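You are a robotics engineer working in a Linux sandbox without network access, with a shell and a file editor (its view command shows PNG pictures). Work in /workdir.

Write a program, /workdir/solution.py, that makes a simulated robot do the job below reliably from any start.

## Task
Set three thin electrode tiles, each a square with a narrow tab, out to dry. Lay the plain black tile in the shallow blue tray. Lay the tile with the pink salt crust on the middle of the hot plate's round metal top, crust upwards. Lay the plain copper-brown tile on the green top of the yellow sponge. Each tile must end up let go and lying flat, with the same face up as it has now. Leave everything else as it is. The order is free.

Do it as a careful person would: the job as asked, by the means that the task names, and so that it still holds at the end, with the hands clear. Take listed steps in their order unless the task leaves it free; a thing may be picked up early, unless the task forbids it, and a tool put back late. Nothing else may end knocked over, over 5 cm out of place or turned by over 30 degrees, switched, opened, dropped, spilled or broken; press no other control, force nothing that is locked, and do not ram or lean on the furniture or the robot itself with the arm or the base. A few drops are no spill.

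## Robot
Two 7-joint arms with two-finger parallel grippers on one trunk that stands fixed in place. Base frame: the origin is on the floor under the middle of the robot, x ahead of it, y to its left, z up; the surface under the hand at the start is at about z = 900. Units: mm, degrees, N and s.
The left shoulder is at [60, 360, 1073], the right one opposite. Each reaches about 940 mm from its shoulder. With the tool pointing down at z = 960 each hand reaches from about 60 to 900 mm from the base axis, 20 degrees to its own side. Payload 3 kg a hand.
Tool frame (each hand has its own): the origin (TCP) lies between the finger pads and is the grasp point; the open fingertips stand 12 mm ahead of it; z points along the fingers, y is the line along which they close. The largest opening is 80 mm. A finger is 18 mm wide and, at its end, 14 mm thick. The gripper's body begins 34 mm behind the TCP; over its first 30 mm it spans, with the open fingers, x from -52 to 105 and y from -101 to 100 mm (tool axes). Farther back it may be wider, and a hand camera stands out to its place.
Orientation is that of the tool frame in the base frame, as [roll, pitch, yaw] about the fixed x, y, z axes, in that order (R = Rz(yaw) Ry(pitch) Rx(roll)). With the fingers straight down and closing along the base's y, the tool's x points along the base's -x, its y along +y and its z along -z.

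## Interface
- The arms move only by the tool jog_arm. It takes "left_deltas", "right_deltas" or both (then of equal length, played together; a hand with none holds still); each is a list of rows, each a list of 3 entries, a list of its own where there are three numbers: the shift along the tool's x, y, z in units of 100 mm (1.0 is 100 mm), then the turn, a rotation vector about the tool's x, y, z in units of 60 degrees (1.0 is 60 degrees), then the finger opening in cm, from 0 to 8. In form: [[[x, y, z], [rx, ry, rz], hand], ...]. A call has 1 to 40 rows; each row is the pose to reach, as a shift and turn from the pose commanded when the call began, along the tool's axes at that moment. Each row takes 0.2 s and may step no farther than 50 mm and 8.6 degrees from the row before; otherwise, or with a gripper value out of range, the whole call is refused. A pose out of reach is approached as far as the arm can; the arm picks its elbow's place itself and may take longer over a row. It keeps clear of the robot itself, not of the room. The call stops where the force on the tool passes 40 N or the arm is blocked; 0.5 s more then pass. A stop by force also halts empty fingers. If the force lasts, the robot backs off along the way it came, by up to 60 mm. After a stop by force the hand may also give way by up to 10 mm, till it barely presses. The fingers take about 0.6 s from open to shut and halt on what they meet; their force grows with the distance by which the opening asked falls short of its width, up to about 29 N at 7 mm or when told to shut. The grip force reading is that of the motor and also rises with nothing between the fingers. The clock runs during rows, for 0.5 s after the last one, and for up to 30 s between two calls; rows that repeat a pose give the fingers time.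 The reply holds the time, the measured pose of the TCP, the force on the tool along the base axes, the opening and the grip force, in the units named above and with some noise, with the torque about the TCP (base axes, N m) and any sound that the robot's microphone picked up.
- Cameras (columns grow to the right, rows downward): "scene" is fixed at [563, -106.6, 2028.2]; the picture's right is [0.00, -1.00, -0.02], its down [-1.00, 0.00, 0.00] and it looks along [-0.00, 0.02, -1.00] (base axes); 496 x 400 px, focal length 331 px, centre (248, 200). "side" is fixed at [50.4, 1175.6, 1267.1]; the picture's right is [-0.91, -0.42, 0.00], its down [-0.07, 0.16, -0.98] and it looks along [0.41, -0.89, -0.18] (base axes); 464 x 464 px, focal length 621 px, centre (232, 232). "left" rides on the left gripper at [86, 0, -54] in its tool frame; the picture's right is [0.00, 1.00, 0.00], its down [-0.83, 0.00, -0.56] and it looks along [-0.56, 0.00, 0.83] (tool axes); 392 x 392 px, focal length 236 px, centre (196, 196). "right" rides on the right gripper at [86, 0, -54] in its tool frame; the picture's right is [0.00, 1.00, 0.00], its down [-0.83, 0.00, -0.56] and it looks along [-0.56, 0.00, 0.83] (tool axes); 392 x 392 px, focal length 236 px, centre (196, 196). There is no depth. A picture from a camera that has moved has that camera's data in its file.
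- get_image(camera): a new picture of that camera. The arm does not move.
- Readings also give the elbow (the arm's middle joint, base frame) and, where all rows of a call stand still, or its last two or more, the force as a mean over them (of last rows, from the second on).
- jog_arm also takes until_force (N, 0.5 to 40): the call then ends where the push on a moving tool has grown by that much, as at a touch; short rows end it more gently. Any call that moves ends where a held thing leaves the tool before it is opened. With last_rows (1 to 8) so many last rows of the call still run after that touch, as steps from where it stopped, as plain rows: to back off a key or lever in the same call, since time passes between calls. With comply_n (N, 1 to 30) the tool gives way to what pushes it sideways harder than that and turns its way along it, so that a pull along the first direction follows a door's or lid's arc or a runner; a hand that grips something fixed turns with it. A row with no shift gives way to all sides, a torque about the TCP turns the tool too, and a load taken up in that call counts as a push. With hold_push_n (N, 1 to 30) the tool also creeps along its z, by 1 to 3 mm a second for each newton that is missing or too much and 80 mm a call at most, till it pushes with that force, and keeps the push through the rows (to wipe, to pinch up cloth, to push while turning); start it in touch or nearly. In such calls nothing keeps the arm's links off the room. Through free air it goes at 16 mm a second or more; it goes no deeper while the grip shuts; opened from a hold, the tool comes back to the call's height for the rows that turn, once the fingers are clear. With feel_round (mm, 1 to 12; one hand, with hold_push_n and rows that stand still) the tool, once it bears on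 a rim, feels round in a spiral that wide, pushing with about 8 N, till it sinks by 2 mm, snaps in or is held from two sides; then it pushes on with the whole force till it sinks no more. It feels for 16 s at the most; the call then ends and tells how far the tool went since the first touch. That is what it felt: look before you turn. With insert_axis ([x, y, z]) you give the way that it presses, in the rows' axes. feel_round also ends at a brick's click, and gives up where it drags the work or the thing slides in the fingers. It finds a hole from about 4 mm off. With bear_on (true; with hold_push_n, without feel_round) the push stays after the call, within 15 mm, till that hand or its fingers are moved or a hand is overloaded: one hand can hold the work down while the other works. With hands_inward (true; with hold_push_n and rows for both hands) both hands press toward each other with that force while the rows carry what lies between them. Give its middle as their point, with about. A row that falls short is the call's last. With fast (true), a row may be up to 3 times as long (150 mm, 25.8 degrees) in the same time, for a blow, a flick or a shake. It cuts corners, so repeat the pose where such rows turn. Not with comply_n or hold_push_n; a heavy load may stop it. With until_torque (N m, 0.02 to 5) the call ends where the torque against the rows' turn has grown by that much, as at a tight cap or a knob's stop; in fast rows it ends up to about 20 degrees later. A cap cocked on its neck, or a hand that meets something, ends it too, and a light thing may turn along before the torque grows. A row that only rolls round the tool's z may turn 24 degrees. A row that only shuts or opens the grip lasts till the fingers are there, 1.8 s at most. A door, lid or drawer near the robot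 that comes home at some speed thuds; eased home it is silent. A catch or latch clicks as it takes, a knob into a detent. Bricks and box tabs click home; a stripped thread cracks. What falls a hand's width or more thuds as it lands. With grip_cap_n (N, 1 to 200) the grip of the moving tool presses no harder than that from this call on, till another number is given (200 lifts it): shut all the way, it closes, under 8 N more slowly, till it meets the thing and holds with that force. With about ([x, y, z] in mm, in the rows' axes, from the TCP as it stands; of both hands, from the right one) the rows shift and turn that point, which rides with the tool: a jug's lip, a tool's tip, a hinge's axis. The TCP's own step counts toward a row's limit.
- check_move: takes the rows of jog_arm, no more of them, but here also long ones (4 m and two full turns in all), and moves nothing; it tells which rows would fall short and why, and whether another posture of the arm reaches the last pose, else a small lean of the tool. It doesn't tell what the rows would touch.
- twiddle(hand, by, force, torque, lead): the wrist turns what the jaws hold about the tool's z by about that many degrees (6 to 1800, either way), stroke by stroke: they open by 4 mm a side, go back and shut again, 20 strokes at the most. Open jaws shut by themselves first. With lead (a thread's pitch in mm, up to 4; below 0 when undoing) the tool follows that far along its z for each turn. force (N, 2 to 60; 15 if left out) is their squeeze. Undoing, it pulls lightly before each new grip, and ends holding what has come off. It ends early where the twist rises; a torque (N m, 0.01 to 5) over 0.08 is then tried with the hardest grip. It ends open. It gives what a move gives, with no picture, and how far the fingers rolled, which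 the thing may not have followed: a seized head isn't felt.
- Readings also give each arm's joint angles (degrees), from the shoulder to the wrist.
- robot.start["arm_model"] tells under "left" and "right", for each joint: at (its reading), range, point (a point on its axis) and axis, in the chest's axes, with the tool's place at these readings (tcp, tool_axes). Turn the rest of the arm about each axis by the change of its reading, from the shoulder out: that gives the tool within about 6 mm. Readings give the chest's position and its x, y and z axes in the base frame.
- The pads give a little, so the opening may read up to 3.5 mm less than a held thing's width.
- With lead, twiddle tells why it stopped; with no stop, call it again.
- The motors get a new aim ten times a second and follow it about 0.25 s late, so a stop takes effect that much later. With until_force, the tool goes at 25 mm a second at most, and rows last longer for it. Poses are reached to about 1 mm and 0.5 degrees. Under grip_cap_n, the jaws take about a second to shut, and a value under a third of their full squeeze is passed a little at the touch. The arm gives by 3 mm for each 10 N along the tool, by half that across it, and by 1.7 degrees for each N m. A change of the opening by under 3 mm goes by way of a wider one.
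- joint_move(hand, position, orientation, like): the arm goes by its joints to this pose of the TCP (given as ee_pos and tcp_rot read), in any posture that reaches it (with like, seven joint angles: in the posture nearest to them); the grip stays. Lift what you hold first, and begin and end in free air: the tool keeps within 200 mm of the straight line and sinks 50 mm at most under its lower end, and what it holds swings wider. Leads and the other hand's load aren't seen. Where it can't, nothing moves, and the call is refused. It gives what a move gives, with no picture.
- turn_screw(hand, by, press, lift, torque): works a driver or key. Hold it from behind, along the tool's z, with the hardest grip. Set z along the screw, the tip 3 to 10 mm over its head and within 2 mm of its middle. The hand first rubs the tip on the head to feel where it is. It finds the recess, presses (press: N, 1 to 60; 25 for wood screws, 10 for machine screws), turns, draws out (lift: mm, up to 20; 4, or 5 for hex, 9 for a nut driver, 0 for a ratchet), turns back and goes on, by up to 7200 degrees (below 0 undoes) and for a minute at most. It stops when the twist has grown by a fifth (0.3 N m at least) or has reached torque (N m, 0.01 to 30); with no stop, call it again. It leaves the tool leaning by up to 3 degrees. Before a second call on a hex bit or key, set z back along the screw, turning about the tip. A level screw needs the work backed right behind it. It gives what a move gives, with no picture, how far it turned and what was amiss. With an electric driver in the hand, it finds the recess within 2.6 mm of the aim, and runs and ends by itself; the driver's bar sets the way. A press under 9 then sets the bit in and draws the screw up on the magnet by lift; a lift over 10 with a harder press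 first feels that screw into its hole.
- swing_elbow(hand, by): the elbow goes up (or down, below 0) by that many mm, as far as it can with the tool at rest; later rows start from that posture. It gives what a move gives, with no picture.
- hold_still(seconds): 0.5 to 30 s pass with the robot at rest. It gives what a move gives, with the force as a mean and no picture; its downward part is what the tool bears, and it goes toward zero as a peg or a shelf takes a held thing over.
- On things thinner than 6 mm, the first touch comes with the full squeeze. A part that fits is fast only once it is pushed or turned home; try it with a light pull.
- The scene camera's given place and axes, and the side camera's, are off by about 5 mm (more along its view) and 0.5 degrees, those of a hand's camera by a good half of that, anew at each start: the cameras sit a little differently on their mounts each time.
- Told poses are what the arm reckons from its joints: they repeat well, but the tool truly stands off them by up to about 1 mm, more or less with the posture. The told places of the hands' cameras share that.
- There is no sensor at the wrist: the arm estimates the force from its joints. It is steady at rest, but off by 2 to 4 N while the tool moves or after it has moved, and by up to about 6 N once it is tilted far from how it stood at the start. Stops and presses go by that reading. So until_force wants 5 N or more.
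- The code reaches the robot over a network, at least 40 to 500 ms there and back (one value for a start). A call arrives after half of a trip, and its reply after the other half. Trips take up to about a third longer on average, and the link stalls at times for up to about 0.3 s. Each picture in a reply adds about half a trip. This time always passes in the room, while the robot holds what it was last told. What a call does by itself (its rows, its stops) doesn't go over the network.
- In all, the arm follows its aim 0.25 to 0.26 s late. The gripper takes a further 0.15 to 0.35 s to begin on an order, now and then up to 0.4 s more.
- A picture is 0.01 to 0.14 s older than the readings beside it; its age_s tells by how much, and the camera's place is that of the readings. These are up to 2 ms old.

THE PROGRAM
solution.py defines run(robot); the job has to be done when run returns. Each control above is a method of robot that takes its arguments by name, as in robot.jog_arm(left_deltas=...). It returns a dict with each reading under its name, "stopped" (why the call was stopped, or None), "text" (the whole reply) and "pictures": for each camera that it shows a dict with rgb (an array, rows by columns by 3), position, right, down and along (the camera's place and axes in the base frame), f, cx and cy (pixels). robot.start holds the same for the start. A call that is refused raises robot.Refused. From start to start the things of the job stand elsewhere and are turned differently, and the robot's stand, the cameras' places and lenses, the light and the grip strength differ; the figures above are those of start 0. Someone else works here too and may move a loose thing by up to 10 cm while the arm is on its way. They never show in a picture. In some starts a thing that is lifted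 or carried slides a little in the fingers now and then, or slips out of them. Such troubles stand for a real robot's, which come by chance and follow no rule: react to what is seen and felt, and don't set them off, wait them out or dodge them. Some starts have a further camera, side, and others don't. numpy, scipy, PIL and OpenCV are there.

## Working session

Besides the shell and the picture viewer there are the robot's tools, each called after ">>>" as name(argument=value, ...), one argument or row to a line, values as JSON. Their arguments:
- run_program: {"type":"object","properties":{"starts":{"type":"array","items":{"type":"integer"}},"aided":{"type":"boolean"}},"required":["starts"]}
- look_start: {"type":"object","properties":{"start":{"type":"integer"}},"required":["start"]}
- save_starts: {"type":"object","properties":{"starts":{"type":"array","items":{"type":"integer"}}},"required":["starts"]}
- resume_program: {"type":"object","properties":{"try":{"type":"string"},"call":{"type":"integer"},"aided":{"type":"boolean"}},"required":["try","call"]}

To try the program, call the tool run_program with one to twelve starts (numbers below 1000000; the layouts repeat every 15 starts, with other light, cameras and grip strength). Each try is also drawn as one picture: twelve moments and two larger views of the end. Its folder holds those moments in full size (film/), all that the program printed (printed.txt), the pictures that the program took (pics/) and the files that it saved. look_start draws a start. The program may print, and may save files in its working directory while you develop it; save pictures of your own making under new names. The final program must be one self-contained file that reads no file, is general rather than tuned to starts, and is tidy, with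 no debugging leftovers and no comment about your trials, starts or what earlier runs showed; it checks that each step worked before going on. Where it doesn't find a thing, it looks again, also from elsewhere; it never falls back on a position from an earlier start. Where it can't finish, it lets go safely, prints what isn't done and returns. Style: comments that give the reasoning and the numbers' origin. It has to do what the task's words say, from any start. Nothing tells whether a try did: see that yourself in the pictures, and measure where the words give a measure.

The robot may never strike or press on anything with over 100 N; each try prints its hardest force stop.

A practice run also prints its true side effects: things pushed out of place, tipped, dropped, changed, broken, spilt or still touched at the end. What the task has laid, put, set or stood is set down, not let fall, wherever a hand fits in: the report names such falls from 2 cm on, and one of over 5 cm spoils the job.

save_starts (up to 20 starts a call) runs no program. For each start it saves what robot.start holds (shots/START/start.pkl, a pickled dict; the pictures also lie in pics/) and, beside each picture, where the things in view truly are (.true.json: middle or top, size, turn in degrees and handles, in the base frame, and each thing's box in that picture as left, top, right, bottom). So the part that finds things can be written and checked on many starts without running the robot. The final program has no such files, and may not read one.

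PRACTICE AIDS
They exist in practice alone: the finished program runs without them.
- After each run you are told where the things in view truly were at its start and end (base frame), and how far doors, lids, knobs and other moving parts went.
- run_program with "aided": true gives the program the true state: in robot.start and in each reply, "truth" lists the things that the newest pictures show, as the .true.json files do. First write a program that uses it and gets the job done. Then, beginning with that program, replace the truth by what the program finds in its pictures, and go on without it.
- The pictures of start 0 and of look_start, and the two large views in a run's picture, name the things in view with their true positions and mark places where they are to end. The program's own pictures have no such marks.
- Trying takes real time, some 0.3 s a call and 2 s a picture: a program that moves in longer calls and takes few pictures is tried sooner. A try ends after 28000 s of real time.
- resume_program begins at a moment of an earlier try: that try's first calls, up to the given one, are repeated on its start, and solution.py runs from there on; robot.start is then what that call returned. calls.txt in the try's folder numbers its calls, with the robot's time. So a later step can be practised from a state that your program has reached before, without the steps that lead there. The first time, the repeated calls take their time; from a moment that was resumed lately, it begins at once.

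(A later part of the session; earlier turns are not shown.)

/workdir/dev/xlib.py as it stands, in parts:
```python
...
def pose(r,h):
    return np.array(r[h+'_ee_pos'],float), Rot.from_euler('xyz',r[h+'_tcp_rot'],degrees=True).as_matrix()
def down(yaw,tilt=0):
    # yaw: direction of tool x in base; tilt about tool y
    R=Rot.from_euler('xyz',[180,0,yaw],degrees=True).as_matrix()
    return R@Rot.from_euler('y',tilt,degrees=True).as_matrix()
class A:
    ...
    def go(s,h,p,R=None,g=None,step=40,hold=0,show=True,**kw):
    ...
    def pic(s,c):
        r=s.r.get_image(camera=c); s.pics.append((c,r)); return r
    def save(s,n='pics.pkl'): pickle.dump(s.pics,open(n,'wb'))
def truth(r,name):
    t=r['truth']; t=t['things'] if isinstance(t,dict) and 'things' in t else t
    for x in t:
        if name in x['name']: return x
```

View /tmp/a.png

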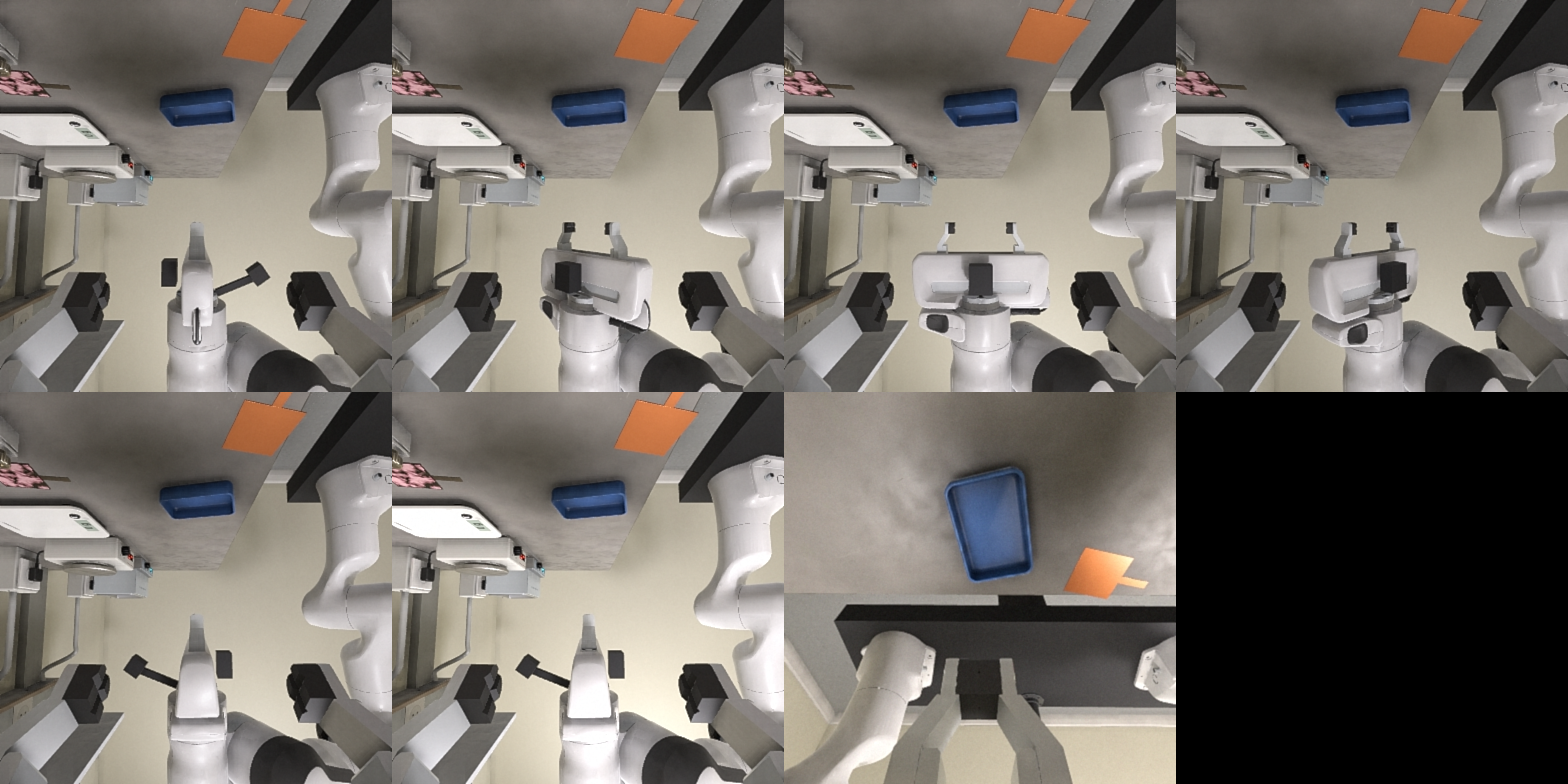

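```bash
cd /workdir/runs/002_start0; cat > /workdir/dev/geo.py <<'E'
import pickle,numpy as np,cv2
from xlib import pose
P=pickle.load(open('/workdir/runs/002_start0/pics.pkl','rb'))
def ortho(pic,o,u,v,ur,vr,s=3):
    U,V=np.meshgrid(np.arange(ur[0],ur[1],1/s),np.arange(vr[0],vr[1],1/s))
    X=o+U[...,None]*u+V[...,None]*v-pic['position']
    z=X@pic['along']; a=X@pic['right']/z*pic['f']+pic['cx']-.5; b=X@pic['down']/z*pic['f']+pic['cy']-.5
    im=cv2.remap(pic['rgb'],a.astype('f4'),b.astype('f4'),cv2.INTER_CUBIC)
    for k in range(ur[0],ur[1]):
        if k%20==0: im[::4,int((k-ur[0])*s)]=(255,0,0); cv2.putText(im,str(k),(int((k-ur[0])*s),10),0,.35,(0,0,255))
    for k in range(vr[0],vr[1]):
        if k%20==0: im[int((k-vr[0])*s),::4]=(255,0,0); cv2.putText(im,str(k),(0,int((k-vr[0])*s)),0,.35,(0,0,255))
    return im
ims=[]
c,r=P[0]; p,R=pose(r,'left'); ims.append(ortho(r['pictures']['right'],p,R[:,0],R[:,2],(-120,120),(-200,30)))
c,r=P[2]; p,R=pose(r,'left'); ims.append(ortho(r['pictures']['right'],p,R[:,1],R[:,2],(-120,120),(-200,30)))
cv2.imwrite('/tmp/a.png',np.hstack(ims)[...,::-1])
E
cd /workdir/dev; python3 geo.py
```

```text
Traceback (most recent call last):
  File "/workdir/dev/geo.py", line 15, in <module>
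    c,r=P[0]; p,R=pose(r,'left'); ims.append(ortho(r['pictures']['right'],p,R[:,0],R[:,2],(-120,120),(-200,30)))
                  ~~~~^^^^^^^^^^
  File "/workdir/dev/xlib.py", line 4, in pose
    return np.array(r[h+'_ee_pos'],float), Rot.from_euler('xyz',r[h+'_tcp_rot'],degrees=True).as_matrix()
                    ~^^^^^^^^^^^^^
KeyError: 'left_ee_pos'
```

View /tmp/a.png

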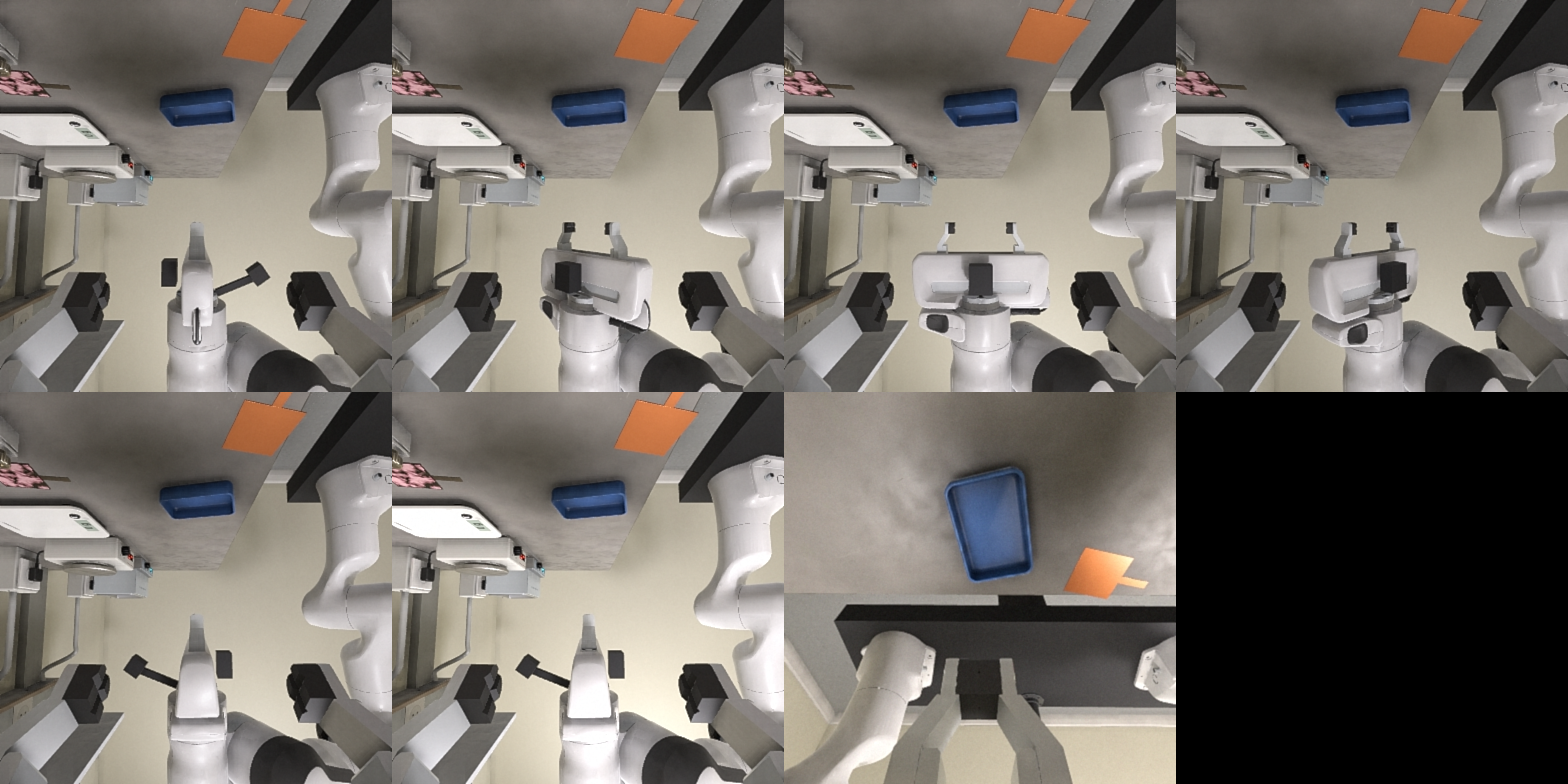

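```bash
cd /workdir/dev; sed -i "s/c,r=P\[0\]; p,R=pose(r,'left');/c,r=P[0]; print(r.keys(),r['text']); p,R=np.array([450,150,1100.4]),down(180);/; s/c,r=P\[2\]; p,R=pose(r,'left');/c,r=P[2]; R=down(90);/; s/import pose/import pose,down/" geo.py; python3 geo.py
```

```text
dict_keys(['stopped', 'text', 'taken', 'truth', 'pictures']) taken
```

View /tmp/a.png

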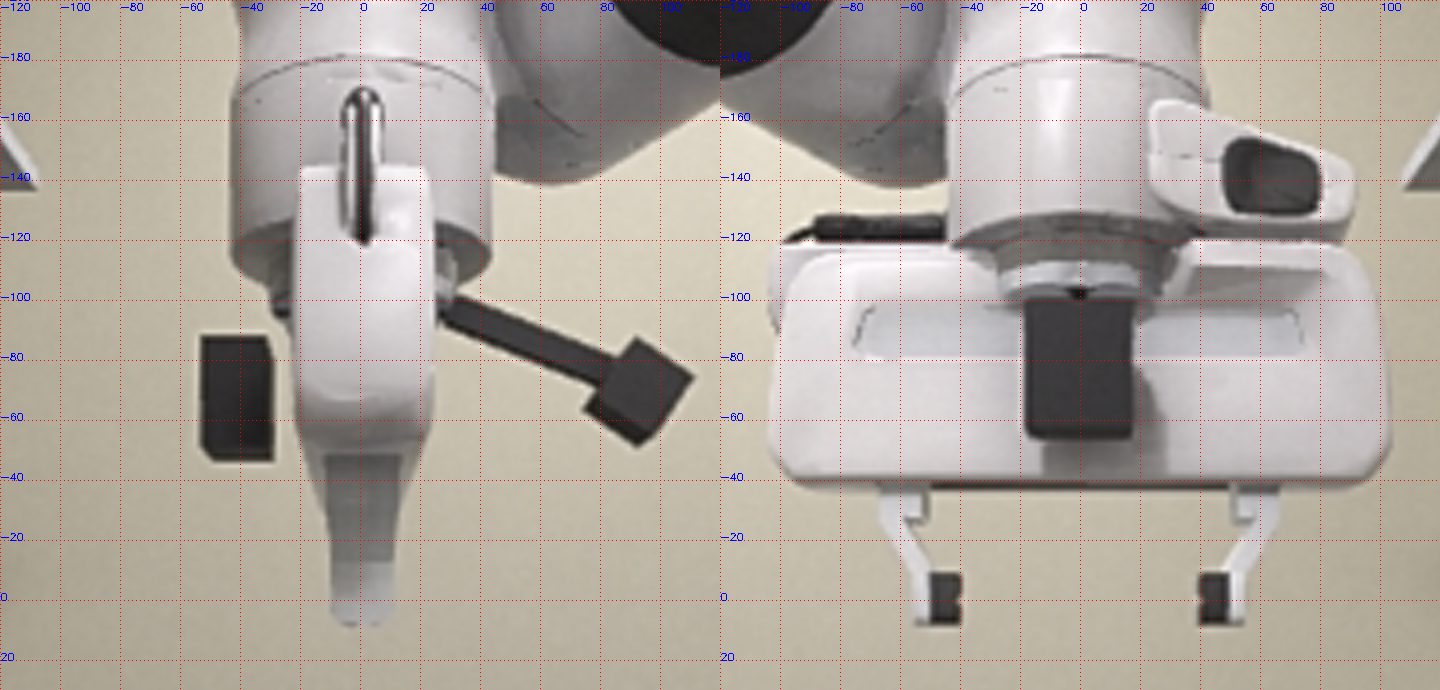

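```bash
cd /workdir/dev; cat > e2.py <<'E'
def tile(t):
    y=np.radians(t['yaw']); tab=np.array([np.sin(y),-np.cos(y),0]); c=np.array(t['centre'],float); c[2]=900
    return c-18.5*tab, tab
def trial(a,h,name,off,yawadd,tilt,op,cap=None,side=0):
    r=a.pic('scene'); t=truth(r,name)
    if t is None: r=a.pic(h); t=truth(r,name)
    print('=== ',name,off,yawadd,tilt,{k:t[k] for k in('centre','yaw','tilt','foot_top_z')})
    sq,tab=tile(t); yaw=np.degrees(np.arctan2(tab[1],tab[0]))+yawadd
    R=down(yaw,tilt); g=sq+off*tab+side*np.array([-tab[1],tab[0],0])
    g=g-R[:,2]*[1,1,0]*10
    a.go(h,g+[0,0,130],R,g=op,show=False)
    a.go(h,g+[0,0,22],R,hold=2)
    r=a.go(h,g+[0,0,2],R,step=2,until_force=6)
    r=a.r.hold_still(seconds=0.5); print('  still',r[h+'_ee_pos'],r[h+'_ft_force'])
    p=a.cmd[h][0]=pose(r,h)[0] if False else a.cmd[h][0]
    return g,R
def run(robot):
    a=A(robot)
    a.go('right',[450,-400,1150],down(180),show=False)
    h='left'
    for name,off,yawadd,tilt,op in [('copper',0,-90*0+180,0,80),('copper',50,180,0,35),('copper',50,180,25,35),('salt',0,0,0,80),('salt',50,0,0,35)]:
        a.go(h,[400,300,1100],show=False)
        r=a.pic('scene'); t=truth(r,name)
        if t is None: r=a.pic(h); t=truth(r,name)
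        print('=== ',name,off,yawadd,tilt,{k:t[k] for k in('centre','yaw','tilt','foot_top_z')})
        sq,tab=tile(t); yaw=np.degrees(np.arctan2(tab[1],tab[0]))+yawadd
        R=down(yaw,tilt); g=sq+off*tab
        g=g-R[:,2]*[1,1,0]*10
        a.go(h,g+[0,0,130],R,g=op,show=False)
        a.go(h,g+[0,0,22],R,hold=2)
        r=a.go(h,g+[0,0,2],R,step=2,until_force=6)
        r=a.r.hold_still(seconds=0.5); print('  still',r[h+'_ee_pos'],r[h+'_ft_force'])
        p=pose(r,h)[0]; a.cmd[h]=(p,R)
        a.pic(h)
        a.go(h,p,R,g=0,hold=5)
        a.pic(h)
        a.go(h,p+[0,0,60],R,step=10,hold=1)
        r=a.pic(h); t=truth(r,name); print('  lifted',t and {k:t[k] for k in('centre','yaw','tilt','foot_top_z')})
        a.go(h,p+[0,0,2],R,step=10,hold=1)
        a.go(h,p+[0,0,2],R,g=op,hold=4)
        a.go(h,p+[0,0,130],R,step=30,show=False)
    a.save()
E
cat xlib.py e2.py > ../solution.py
```

```text
(no output)
```

>>> run_program(
  starts=[0],
  aided=true,
)

```text
start 0: the program ran to its end; ended at 120 s after 71 calls; force stops 0; side effects: none; picture: runs/003_start0/film.png
truly, at the start (base frame, mm): graphite electrode middle [812.0, -112.0, 901.0], turned -32.0 degrees; parts tray middle [446.0, 138.0, 911.0], turned 12.0 degrees; salt-crusted titanium electrode middle [677.0, 88.0, 900.0], turned -98.0 degrees; hot plate top [730.0, 400.0, 980.0], turned -90.0 degrees; copper electrode middle [381.0, -12.0, 900.0], turned -12.0 degrees; sponge middle [579.0, -477.0, 916.0]; white screw cap middle [640.0, -308.0, 971.0], turned -90.0 degrees; red screw cap middle [650.0, -250.0, 971.0], turned -90.0 degrees; sample jar middle [640.0, -308.0, 937.0], turned -90.0 degrees; yellow screw cap middle [655.0, -175.0, 971.0], turned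 -90.0 degrees; red buffer jar middle [650.0, -250.0, 937.0], turned -90.0 degrees; meter probe middle [735.0, -324.0, 985.0], turned -90.0 degrees; yellow buffer jar middle [655.0, -175.0, 937.0], turned -90.0 degrees; meter power key middle [695.0, -375.0, 934.0], slid to -0.0 (shut 0.0, open 2.0); calibration key middle [695.0, -425.0, 934.0], slid to -0.0 (shut 0.0, open 2.0); heat knob middle [626.0, 360.0, 932.0], turned to 0.0 degrees (shut 0.0, open 270.0)
truly, at the end (base frame, mm): graphite electrode middle [812.0, -112.0, 901.0], turned -32.0 degrees; parts tray middle [446.0, 138.0, 911.0], turned 12.0 degrees; salt-crusted titanium electrode middle [677.0, 89.0, 900.0], turned -98.0 degrees; hot plate top [730.0, 400.0, 980.0], turned -90.0 degrees; copper electrode middle [419.0, -74.0, 900.0], turned -13.0 degrees; sponge middle [579.0, -477.0, 916.0]; thumb nut middle [645.0, 0.0, 933.0], turned -90.0 degrees; bench scale tare button middle [661.0, 176.0, 919.0], slid to -0.0 (shut 0.0, open 2.0); tube fitting middle [685.0, 10.0, 912.0], turned -90.0 degrees; thumb nut middle [725.0, 0.0, 933.0], turned -90.0 degrees; cell window frame middle [685.0, -40.0, 924.0], turned -90.0 degrees; stained titanium electrode middle [666.0, -40.0, 922.0], turned -90.0 degrees; spare cell block middle [685.0, -40.0, 919.0], turned -90.0 degrees; red rubber gasket middle [780.0, 85.0, 901.0], turned -90.0 degrees; thumb nut middle [645.0, -80.0, 933.0], turned -90.0 degrees; bench scale middle [735.0, 225.0, 909.0], turned -90.0 degrees
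truly, parts that move: meter power key slides from 0 (shut) to 2 (open) mm: -0 at the start, -0 to -0 on the way, -0 at the end; calibration key slides from 0 (shut) to 2 (open) mm: -0 at the start, -0 to -0 on the way, -0 at the end; heat knob turns from 0 (shut) to 270 (open) degrees: 0 at the start, 0 to 0 on the way, 0 at the end; bench scale tare button slides from 0 (shut) to 2 (open) mm: -0 at the start, -0 to -0 on the way, -0 at the end
he force on the tool changed by as much as was asked; the commanded pose now lies on the row's line, as far along as the tool got [] t 83.3 1.3
  still [695.2, 85.0, 912.8] [-1.5, 1.6, -0.5]
left -> [695.2  85.  912.8] got [695.2, 85.0, 912.8] [-179.9, 0.0, 171.9] F [-1.1, 1.2, -0.5] gap 61.0 29.1 q [19.2, 34.9, 5.0, 92.2, -3.5, 53.0, 17.3] None [] t 87.4 1.6
left -> [695.2  85.  972.8] got [694.7, 85.0, 971.9] [-179.9, -0.1, 171.9] F [-1.6, 0.6, -1.7] gap 61.0 29.2 q [19.0, 30.6, 5.3, 90.1, -3.0, 59.5, 17.1] None [] t 90.0 1.8
  lifted {'centre': [676.0, 88.0, 960.0], 'yaw': -98.0, 'tilt': 0, 'foot_top_z': [960.0, 961.0]}
left -> [695.2  85.  914.8] got [695.1, 85.2, 914.3] [-179.9, 0.0, 171.9] F [-1.0, -0.2, -0.7] gap 61.0 29.2 q [19.2, 34.7, 5.0, 92.3, -3.5, 53.1, 17.3] None [] t 92.5 1.6
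left -> [695.2  85.  914.8] got [695.1, 85.1, 914.4] [-179.9, 0.0, 171.9] F [-0.7, 0.1, -0.4] gap 80.0 0.0 q [19.2, 34.7, 5.0, 92.3, -3.4, 53.2, 17.3] None [] t 94.7 1.4
===  salt 50 0 0 {'centre': [676.0, 88.0, 900.0], 'yaw': -98.0, 'tilt': 0, 'foot_top_z': [900.0, 901.0]}
left -> [644.8  92.4 922. ] got [644.7, 92.8, 921.6] [179.9, 0.2, 172.0] F [-1.0, 0.3, -1.3] gap 35.1 0.1 q [17.8, 26.1, 7.4, 105.7, -4.6, 48.3, 19.5] None [] t 104.0 0.8
left -> [644.8  92.4 902. ] got [644.4, 92.6, 912.6] [179.9, 0.2, 172.0] F [-2.0, 2.7, 0.2] gap 35.1 0.1 q [17.8, 26.9, 7.4, 105.9, -4.7, 47.4, 19.6] stopped in row 7 (left hand): the force on the tool changed by as much as was asked; the commanded pose now lies on the row's line, as far along as the tool got [] t 106.3 1.0
  still [644.4, 92.5, 912.6] [-2.2, 2.2, 0.0]
left -> [644.4  92.5 912.6] got [644.4, 92.5, 912.6] [179.9, 0.2, 172.0] F [-1.4, 2.3, -0.2] gap 8.9 29.0 q [17.8, 26.9, 7.4, 105.9, -4.7, 47.3, 19.6] None [] t 110.3 1.5
left -> [644.4  92.5 972.6] got [644.4, 92.2, 972.0] [179.9, 0.2, 172.0] F [-1.0, 0.7, -0.4] gap 0.0 22.2 q [17.6, 22.0, 7.9, 103.8, -3.8, 54.2, 19.0] stopped in row 7 (left hand): the held thing left the tool; the commanded pose is now the measured one [] t 113.2 1.6
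  lifted {'centre': [677.0, 89.0, 900.0], 'yaw': -98.0, 'tilt': 0, 'foot_top_z': [900.0, 901.0]}
left -> [644.4  92.5 914.6] got [644.5, 92.9, 915.0] [179.9, 0.2, 172.0] F [-0.1, 0.2, -1.6] gap 0.0 21.2 q [17.8, 26.6, 7.4, 105.9, -4.7, 47.6, 19.6] None [] t 115.7 1.1
left -> [644.4  92.5 914.6] got [644.4, 92.9, 915.0] [179.9, 0.2, 172.0] F [-0.4, 0.3, -2.1] gap 35.0 0.2 q [17.8, 26.6, 7.4, 105.9, -4.7, 47.6, 19.6] None [] t 117.9 0.9
```

```bash
cd /workdir/runs/003_start0; sed -e 's/q \[[^]]*\]//; s/the force on the tool changed.*got//; s/\[\] t//' printed.txt | cut -c1-170 | head -36; python3 -c "
from PIL import Image
import glob
fs=sorted(glob.glob('pics/*left.png'))
fs=[f for f in fs if '000_' not in f]
W=Image.new('RGB',(392*5,392*2))
for i,f in enumerate(fs[1::3]): W.paste(Image.open(f),(i*392,0))
for i,f in enumerate(fs[2::3]): W.paste(Image.open(f),(i*392,392))
print(len(fs))
W.save('/tmp/a.png')"
```

```text
===  copper 0 180 0 {'centre': [381.0, -12.0, 900.0], 'yaw': -12.0, 'tilt': 0, 'foot_top_z': [900.0, 901.0]}
left -> [384.8   6.1 922. ] got [384.9, 6.3, 922.2] [179.8, -0.1, 78.3] F [-0.3, 1.5, 0.4] gap 80.0 0.1  None  9.5 0.9
left -> [384.8   6.1 902. ] got [385.1, 6.0, 912.2] [179.8, -0.1, 78.3] F [-2.6, 0.3, 0.7] gap 80.0 0.1  stopped in row 7 (left hand):   11.7 1.2
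  still [385.2, 6.0, 912.2] [-2.4, 0.3, 0.4]
left -> [385.2   6.  912.2] got [385.1, 6.0, 912.4] [179.9, -0.1, 78.0] F [-1.2, 1.0, -0.8] gap 61.0 29.2  None  15.7 1.6
left -> [385.2   6.  972.2] got [384.6, 5.6, 972.6] [179.9, -0.1, 78.0] F [-1.1, -0.5, 0.6] gap 61.0 28.6  None  18.2 1.7
  lifted {'centre': [381.0, -13.0, 961.0], 'yaw': -12.0, 'tilt': 0, 'foot_top_z': [960.0, 961.0]}
left -> [385.2   6.  914.2] got [384.9, 5.9, 914.5] [179.9, -0.1, 78.0] F [-1.2, 2.6, -1.4] gap 61.0 28.7  None  20.8 1.7
left -> [385.2   6.  914.2] got [384.9, 5.9, 914.6] [179.9, -0.1, 78.0] F [-1.1, 2.1, -1.7] gap 80.0 0.0  None  22.9 1.3
===  copper 50 180 0 {'centre': [381.0, -12.0, 900.0], 'yaw': -12.0, 'tilt': 0, 'foot_top_z': [900.0, 901.0]}
left -> [374.5 -42.8 922. ] got [373.7, -42.9, 922.7] [179.9, 0.0, 78.1] F [-1.1, 0.4, -1.0] gap 35.5 0.0  None  33.3 1.3
left -> [374.5 -42.8 902. ] got [374.7, -43.1, 913.3] [179.9, 0.0, 78.1] F [0.8, 1.6, 1.6] gap 35.3 0.0  stopped in row 7 (left hand):   35.4 1.3
  still [374.7, -43.1, 913.3] [0.3, 1.1, 1.7]
left -> [374.7 -43.1 913.3] got [374.7, -43.1, 913.3] [179.9, 0.0, 78.1] F [-0.3, 0.2, 1.0] gap 0.0 19.9  None  39.4 1.3
left -> [374.7 -43.1 973.3] got [374.1, -42.9, 973.7] [179.9, 0.0, 78.1] F [-0.2, 1.6, 0.4] gap 0.0 20.1  None  41.9 1.3
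  lifted {'centre': [420.0, -74.0, 900.0], 'yaw': -13.0, 'tilt': 0, 'foot_top_z': [900.0, 901.0]}
left -> [374.7 -43.1 915.3] got [374.5, -42.6, 915.8] [179.9, 0.0, 78.1] F [0.0, 1.6, -0.3] gap 0.0 20.0  None  44.4 1.1
left -> [374.7 -43.1 915.3] got [374.5, -42.6, 915.8] [179.9, 0.0, 78.1] F [0.1, 2.3, -0.1] gap 35.0 0.0  None  46.6 1.1
===  copper 50 180 25 {'centre': [420.0, -74.0, 900.0], 'yaw': -13.0, 'tilt': 0, 'foot_top_z': [900.0, 901.0]}
left -> [ 412.  -108.8  922. ] got [411.2, -108.3, 921.8] [-179.9, -25.2, 77.1] F [0.0, 1.9, -0.9] gap 35.0 0.0  None  55.9 0.8
left -> [ 412.  -108.8  902. ] got [411.7, -108.1, 915.0] [-179.9, -25.2, 77.1] F [-2.0, 2.0, -1.8] gap 35.0 0.1  stopped in row 6 (left hand):   58.0 0.9
  still [411.8, -108.1, 915.0] [-1.9, 1.8, -1.4]
left -> [ 411.8 -108.1  915. ] got [411.8, -108.1, 915.0] [-179.9, -25.2, 77.1] F [-1.8, 2.2, -1.8] gap 8.9 28.7  None  61.9 1.5
left -> [ 411.8 -108.1  975. ] got [411.9, -108.3, 975.0] [-180.0, -25.0, 77.1] F [0.4, 2.8, -2.9] gap 8.7 28.8  None  64.6 1.9
  lifted {'centre': [418.0, -83.0, 935.0], 'yaw': -13.0, 'tilt': 42, 'foot_top_z': [902.0, 969.0]}
left -> [ 411.8 -108.1  917. ] got [411.5, -108.3, 916.9] [-180.0, -25.1, 77.1] F [-1.9, 2.4, -0.3] gap 8.7 28.9  None  67.1 1.7
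left -> [ 411.8 -108.1  917. ] got [411.5, -108.3, 917.0] [180.0, -25.0, 77.1] F [-1.2, 2.6, -0.6] gap 34.8 0.1  None  69.1 1.0
===  salt 0 0 0 {'centre': [677.0, 88.0, 900.0], 'yaw': -98.0, 'tilt': 0, 'foot_top_z': [900.0, 901.0]}
left -> [695.3  85.4 922. ] got [695.3, 85.2, 921.7] [-179.9, -0.1, 171.9] F [-0.4, 0.5, -2.2] gap 80.0 0.0  None  81.0 1.2
left -> [695.3  85.4 902. ] got [695.2, 85.1, 912.8] [-179.9, -0.1, 171.9] F [-1.1, 1.6, -0.7] gap 80.0 0.1  stopped in row 8 (left hand):   83.3 1.3
  still [695.2, 85.0, 912.8] [-1.5, 1.6, -0.5]
left -> [695.2  85.  912.8] got [695.2, 85.0, 912.8] [-179.9, 0.0, 171.9] F [-1.1, 1.2, -0.5] gap 61.0 29.1  None  87.4 1.6
left -> [695.2  85.  972.8] got [694.7, 85.0, 971.9] [-179.9, -0.1, 171.9] F [-1.6, 0.6, -1.7] gap 61.0 29.2  None  90.0 1.8
  lifted {'centre': [676.0, 88.0, 960.0], 'yaw': -98.0, 'tilt': 0, 'foot_top_z': [960.0, 961.0]}
left -> [695.2  85.  914.8] got [695.1, 85.2, 914.3] [-179.9, 0.0, 171.9] F [-1.0, -0.2, -0.7] gap 61.0 29.2  None  92.5 1.6
left -> [695.2  85.  914.8] got [695.1, 85.1, 914.4] [-179.9, 0.0, 171.9] F [-0.7, 0.1, -0.4] gap 80.0 0.0  None  94.7 1.4
15
```

View /tmp/a.png

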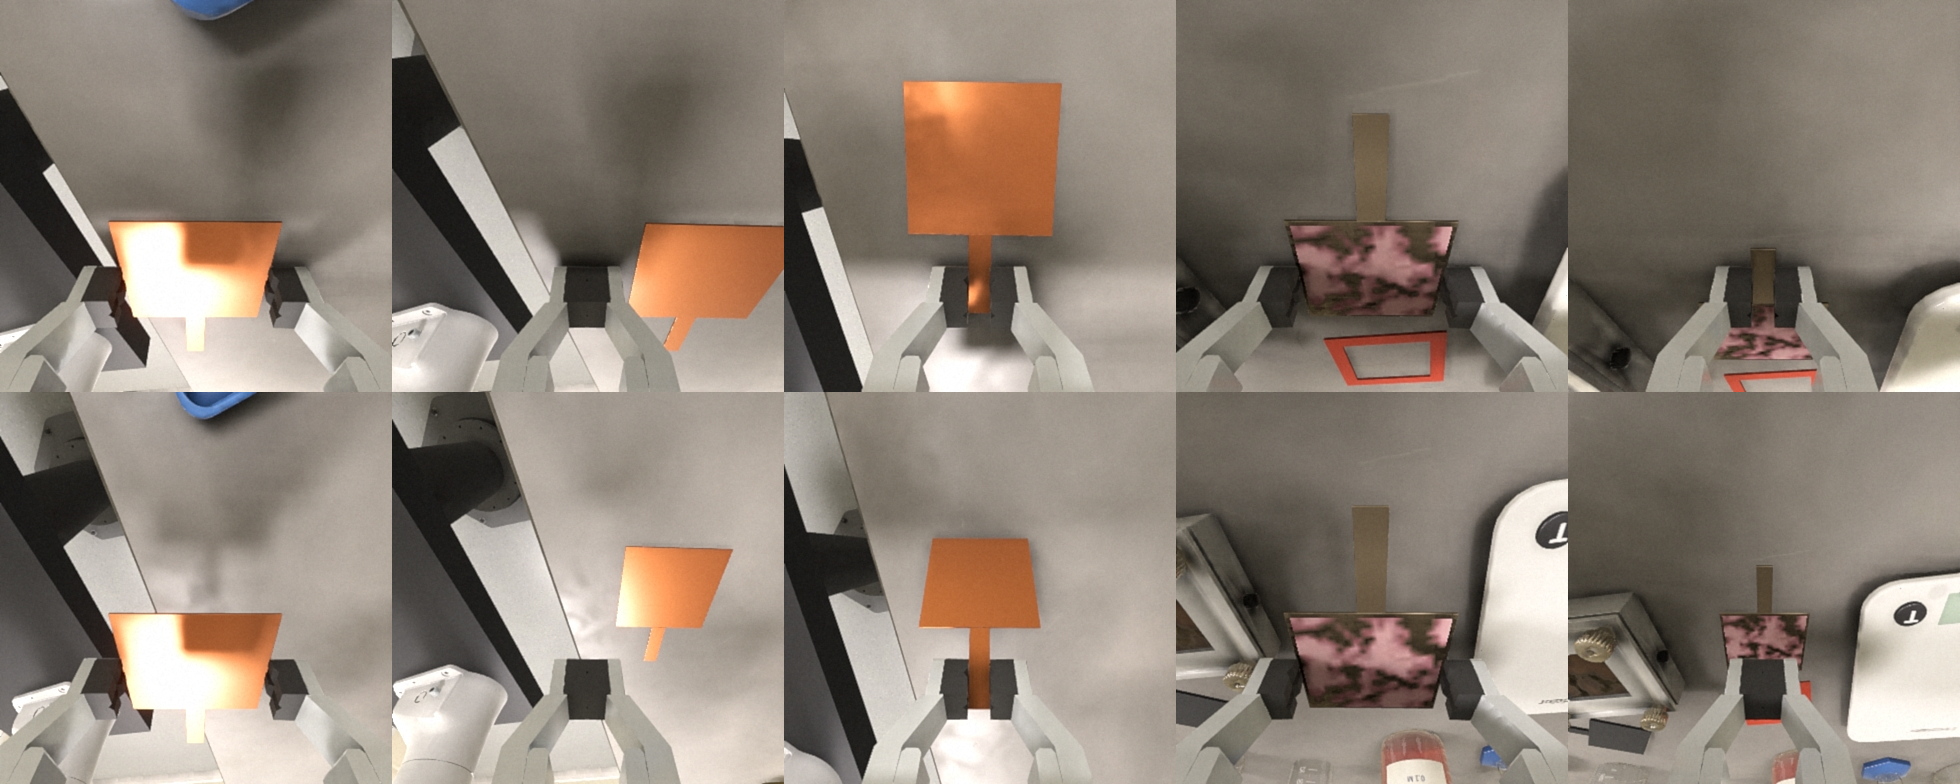

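```bash
cd /workdir/dev; cat > common.py <<'E'
import pickle,numpy as np,cv2,json,glob
OFF={0: (0, 0), 1: (-150, 0), 2: (-50, 50), 3: (0, 50), 4: (-50, 0), 5: (0, 0), 6: (-150, -100), 7: (-50, 50), 8: (-100, -50), 9: (-100, 50), 10: (-50, 50), 11: (-50, 50), 12: (-50, -50), 13: (-50, 0), 14: (-150, 100)}
def off(s): return np.array([*OFF[s%15],0.])
def start(s): return pickle.load(open(f'/workdir/shots/{s}/start.pkl','rb'))
def things(s):
    T={}
    for f in glob.glob(f'/workdir/shots/{s}/pics/*.true.json'):
        for t in json.load(open(f))['things']: T[t['name']]=t
    return T
def proj(pic,X):
    X=np.asarray(X,float)-pic['position']; z=X@pic['along']
    return np.stack([X@pic['right']/z*pic['f']+pic['cx']-.5,X@pic['down']/z*pic['f']+pic['cy']-.5],-1)
def ortho(pic,o,u,v,ur,vr,s=3,grid=50):
    U,V=np.meshgrid(np.arange(ur[0],ur[1],1/s),np.arange(vr[0],vr[1],1/s))
    X=np.asarray(o)+U[...,None]*np.asarray(u)+V[...,None]*np.asarray(v)
    ab=proj(pic,X).astype('f4'); ab[((X-pic['position'])@pic['along'])<=0]=-9
    im=cv2.remap(pic['rgb'],ab[...,0],ab[...,1],cv2.INTER_CUBIC)
    if grid:
      for k in range(ur[0],ur[1]):
        if k%grid==0: im[::6,int((k-ur[0])*s)]=(255,0,0); cv2.putText(im,str(k),(int((k-ur[0])*s),10),0,.35,(0,0,255))
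      for k in range(vr[0],vr[1]):
        if k%grid==0: im[int((k-vr[0])*s),::6]=(255,0,0); cv2.putText(im,str(k),(0,int((k-vr[0])*s)),0,.35,(0,0,255))
    return im
def save(im,n='/tmp/a.png'): cv2.imwrite(n,np.ascontiguousarray(im[...,::-1]))
E
cat > shelf.py <<'E'
from common import *
# lines parallel to y: view as (x,z) rays: average the picture along y on a plane x=const
ims=[]
for s,c,yr in [(0,'side',(-100,300)),(2,'side',(-100,300)),(3,'side',(-100,300)),(5,'side',(-100,300)),(0,'scene',(-300,600)),(5,'scene',(-300,100)),(3,'scene',(-300,600))]:
    pic=start(s)['pictures'][c]; o=off(s)
    acc=np.stack([ortho(pic,o+[0,y,0],[1,0,0],[0,0,-1],(600,1250),(-1750,-850),.6,0) for y in np.linspace(*yr,15)])
    im=np.median(acc,0).astype('u1')
    for x in range(600,1250,100): im[::5,int((x-600)*.6)]=(255,0,0); cv2.putText(im,str(x),(int((x-600)*.6),10),0,.35,(255,255,0))
    for z in range(900,1750,100): im[int((1750-z)*.6),::5]=(255,0,0); cv2.putText(im,str(z),(0,int((1750-z)*.6)),0,.35,(255,255,0))
    print(s,c,pic['position']-o); ims.append(im)
ims.append(ims[0]*0)
save(np.vstack([np.hstack(ims[:4]),np.hstack(ims[4:])]))
E
python3 shelf.py
```

```text
0 side [  50.4 1175.6 1267.1]
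2 side [ 830.4  942.6 1286.2]
3 side [ 522.8  938.1 1263.5]
5 side [ 649.  -958.8 1382.4]
0 scene [ 563.  -106.6 2028.2]
5 scene [ 258.6 -189.2 2012.7]
3 scene [ 419.5  -51.9 2059. ]
```

View /tmp/a.png

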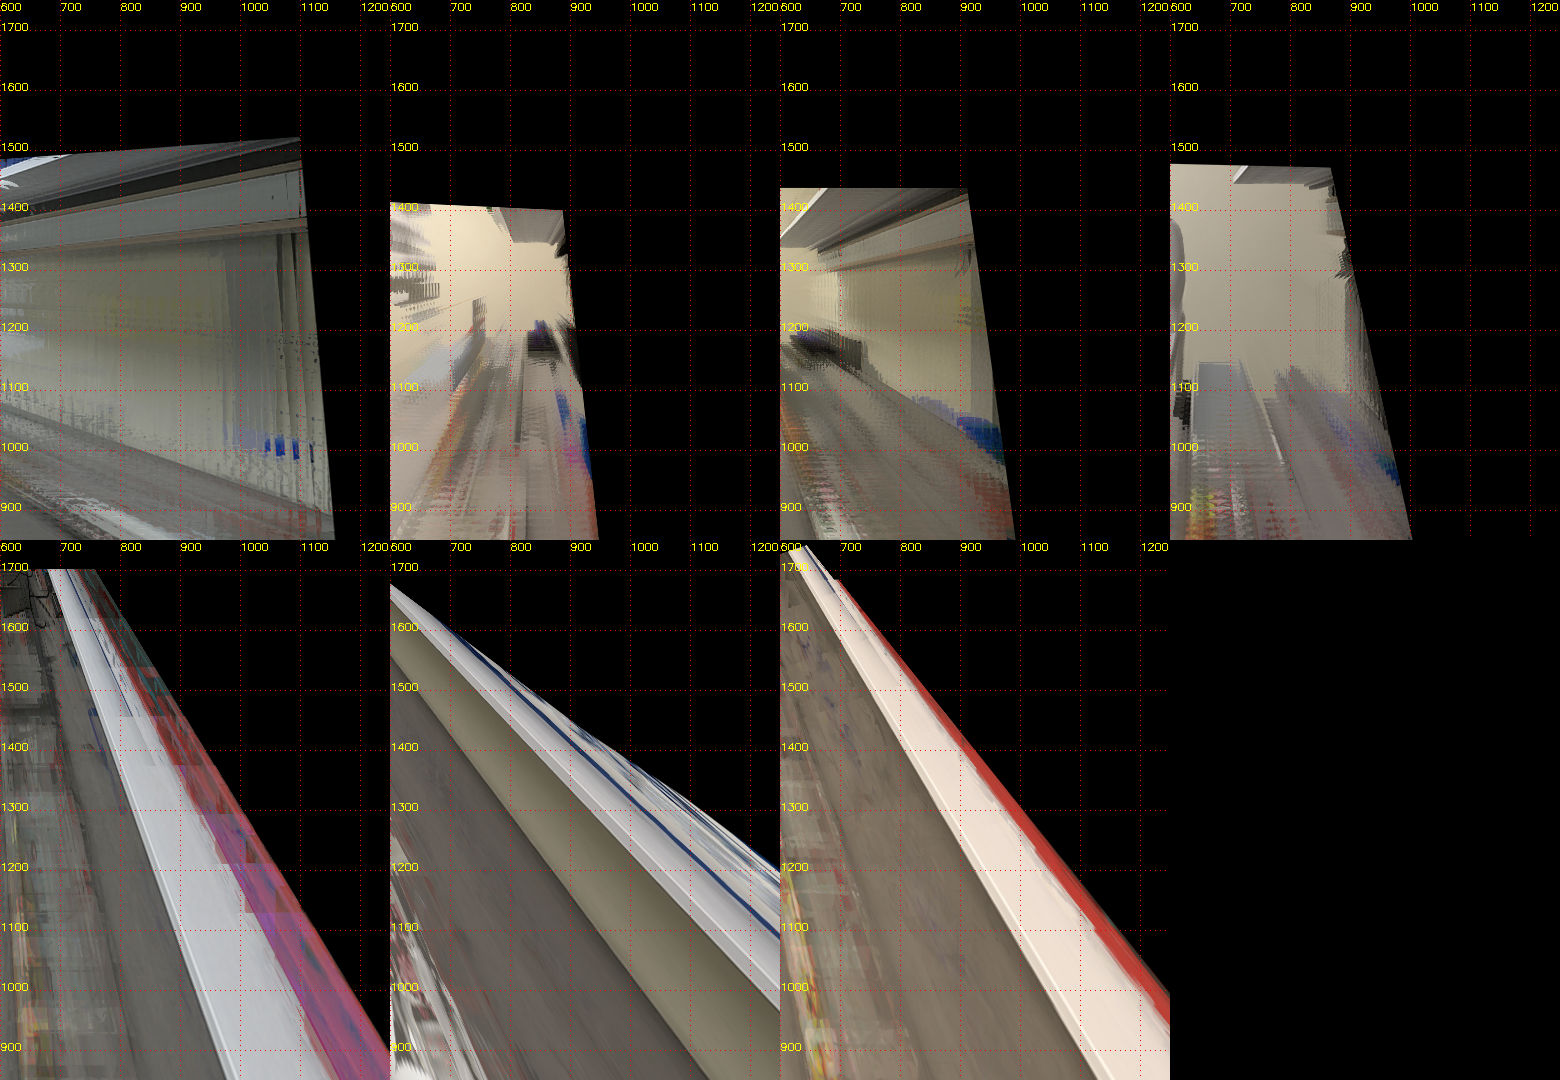

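```bash
cd /workdir/dev; cat > e3.py <<'E'
def run(robot):
    a=A(robot)
    t=truth(robot.start,'graphite'); c=np.array(t['centre'])
    s=truth(robot.start,'salt'); s=np.array(s['centre']) if s else None
    h='left' if c[1]>100 else 'right'; o='right' if h=='left' else 'left'
    sg={'left':1,'right':-1}
    for k in (o,h):
        a.go(k,[330,sg[k]*520,1150],down(180),show=False)
    a.pic('scene')
    for i,dx in enumerate((-330,-240,-150)):
        for dy in (-150,-75,0,75,150)[::1 if i%2==0 else -1]:
            p=[min(c[0]+dx,720),c[1]+dy,1140]
            a.go(h,p,down(180),show=False,hold=1); a.pic(h)
    a.save()
E
cat xlib.py e3.py > ../solution.py
```

```text
(no output)
```

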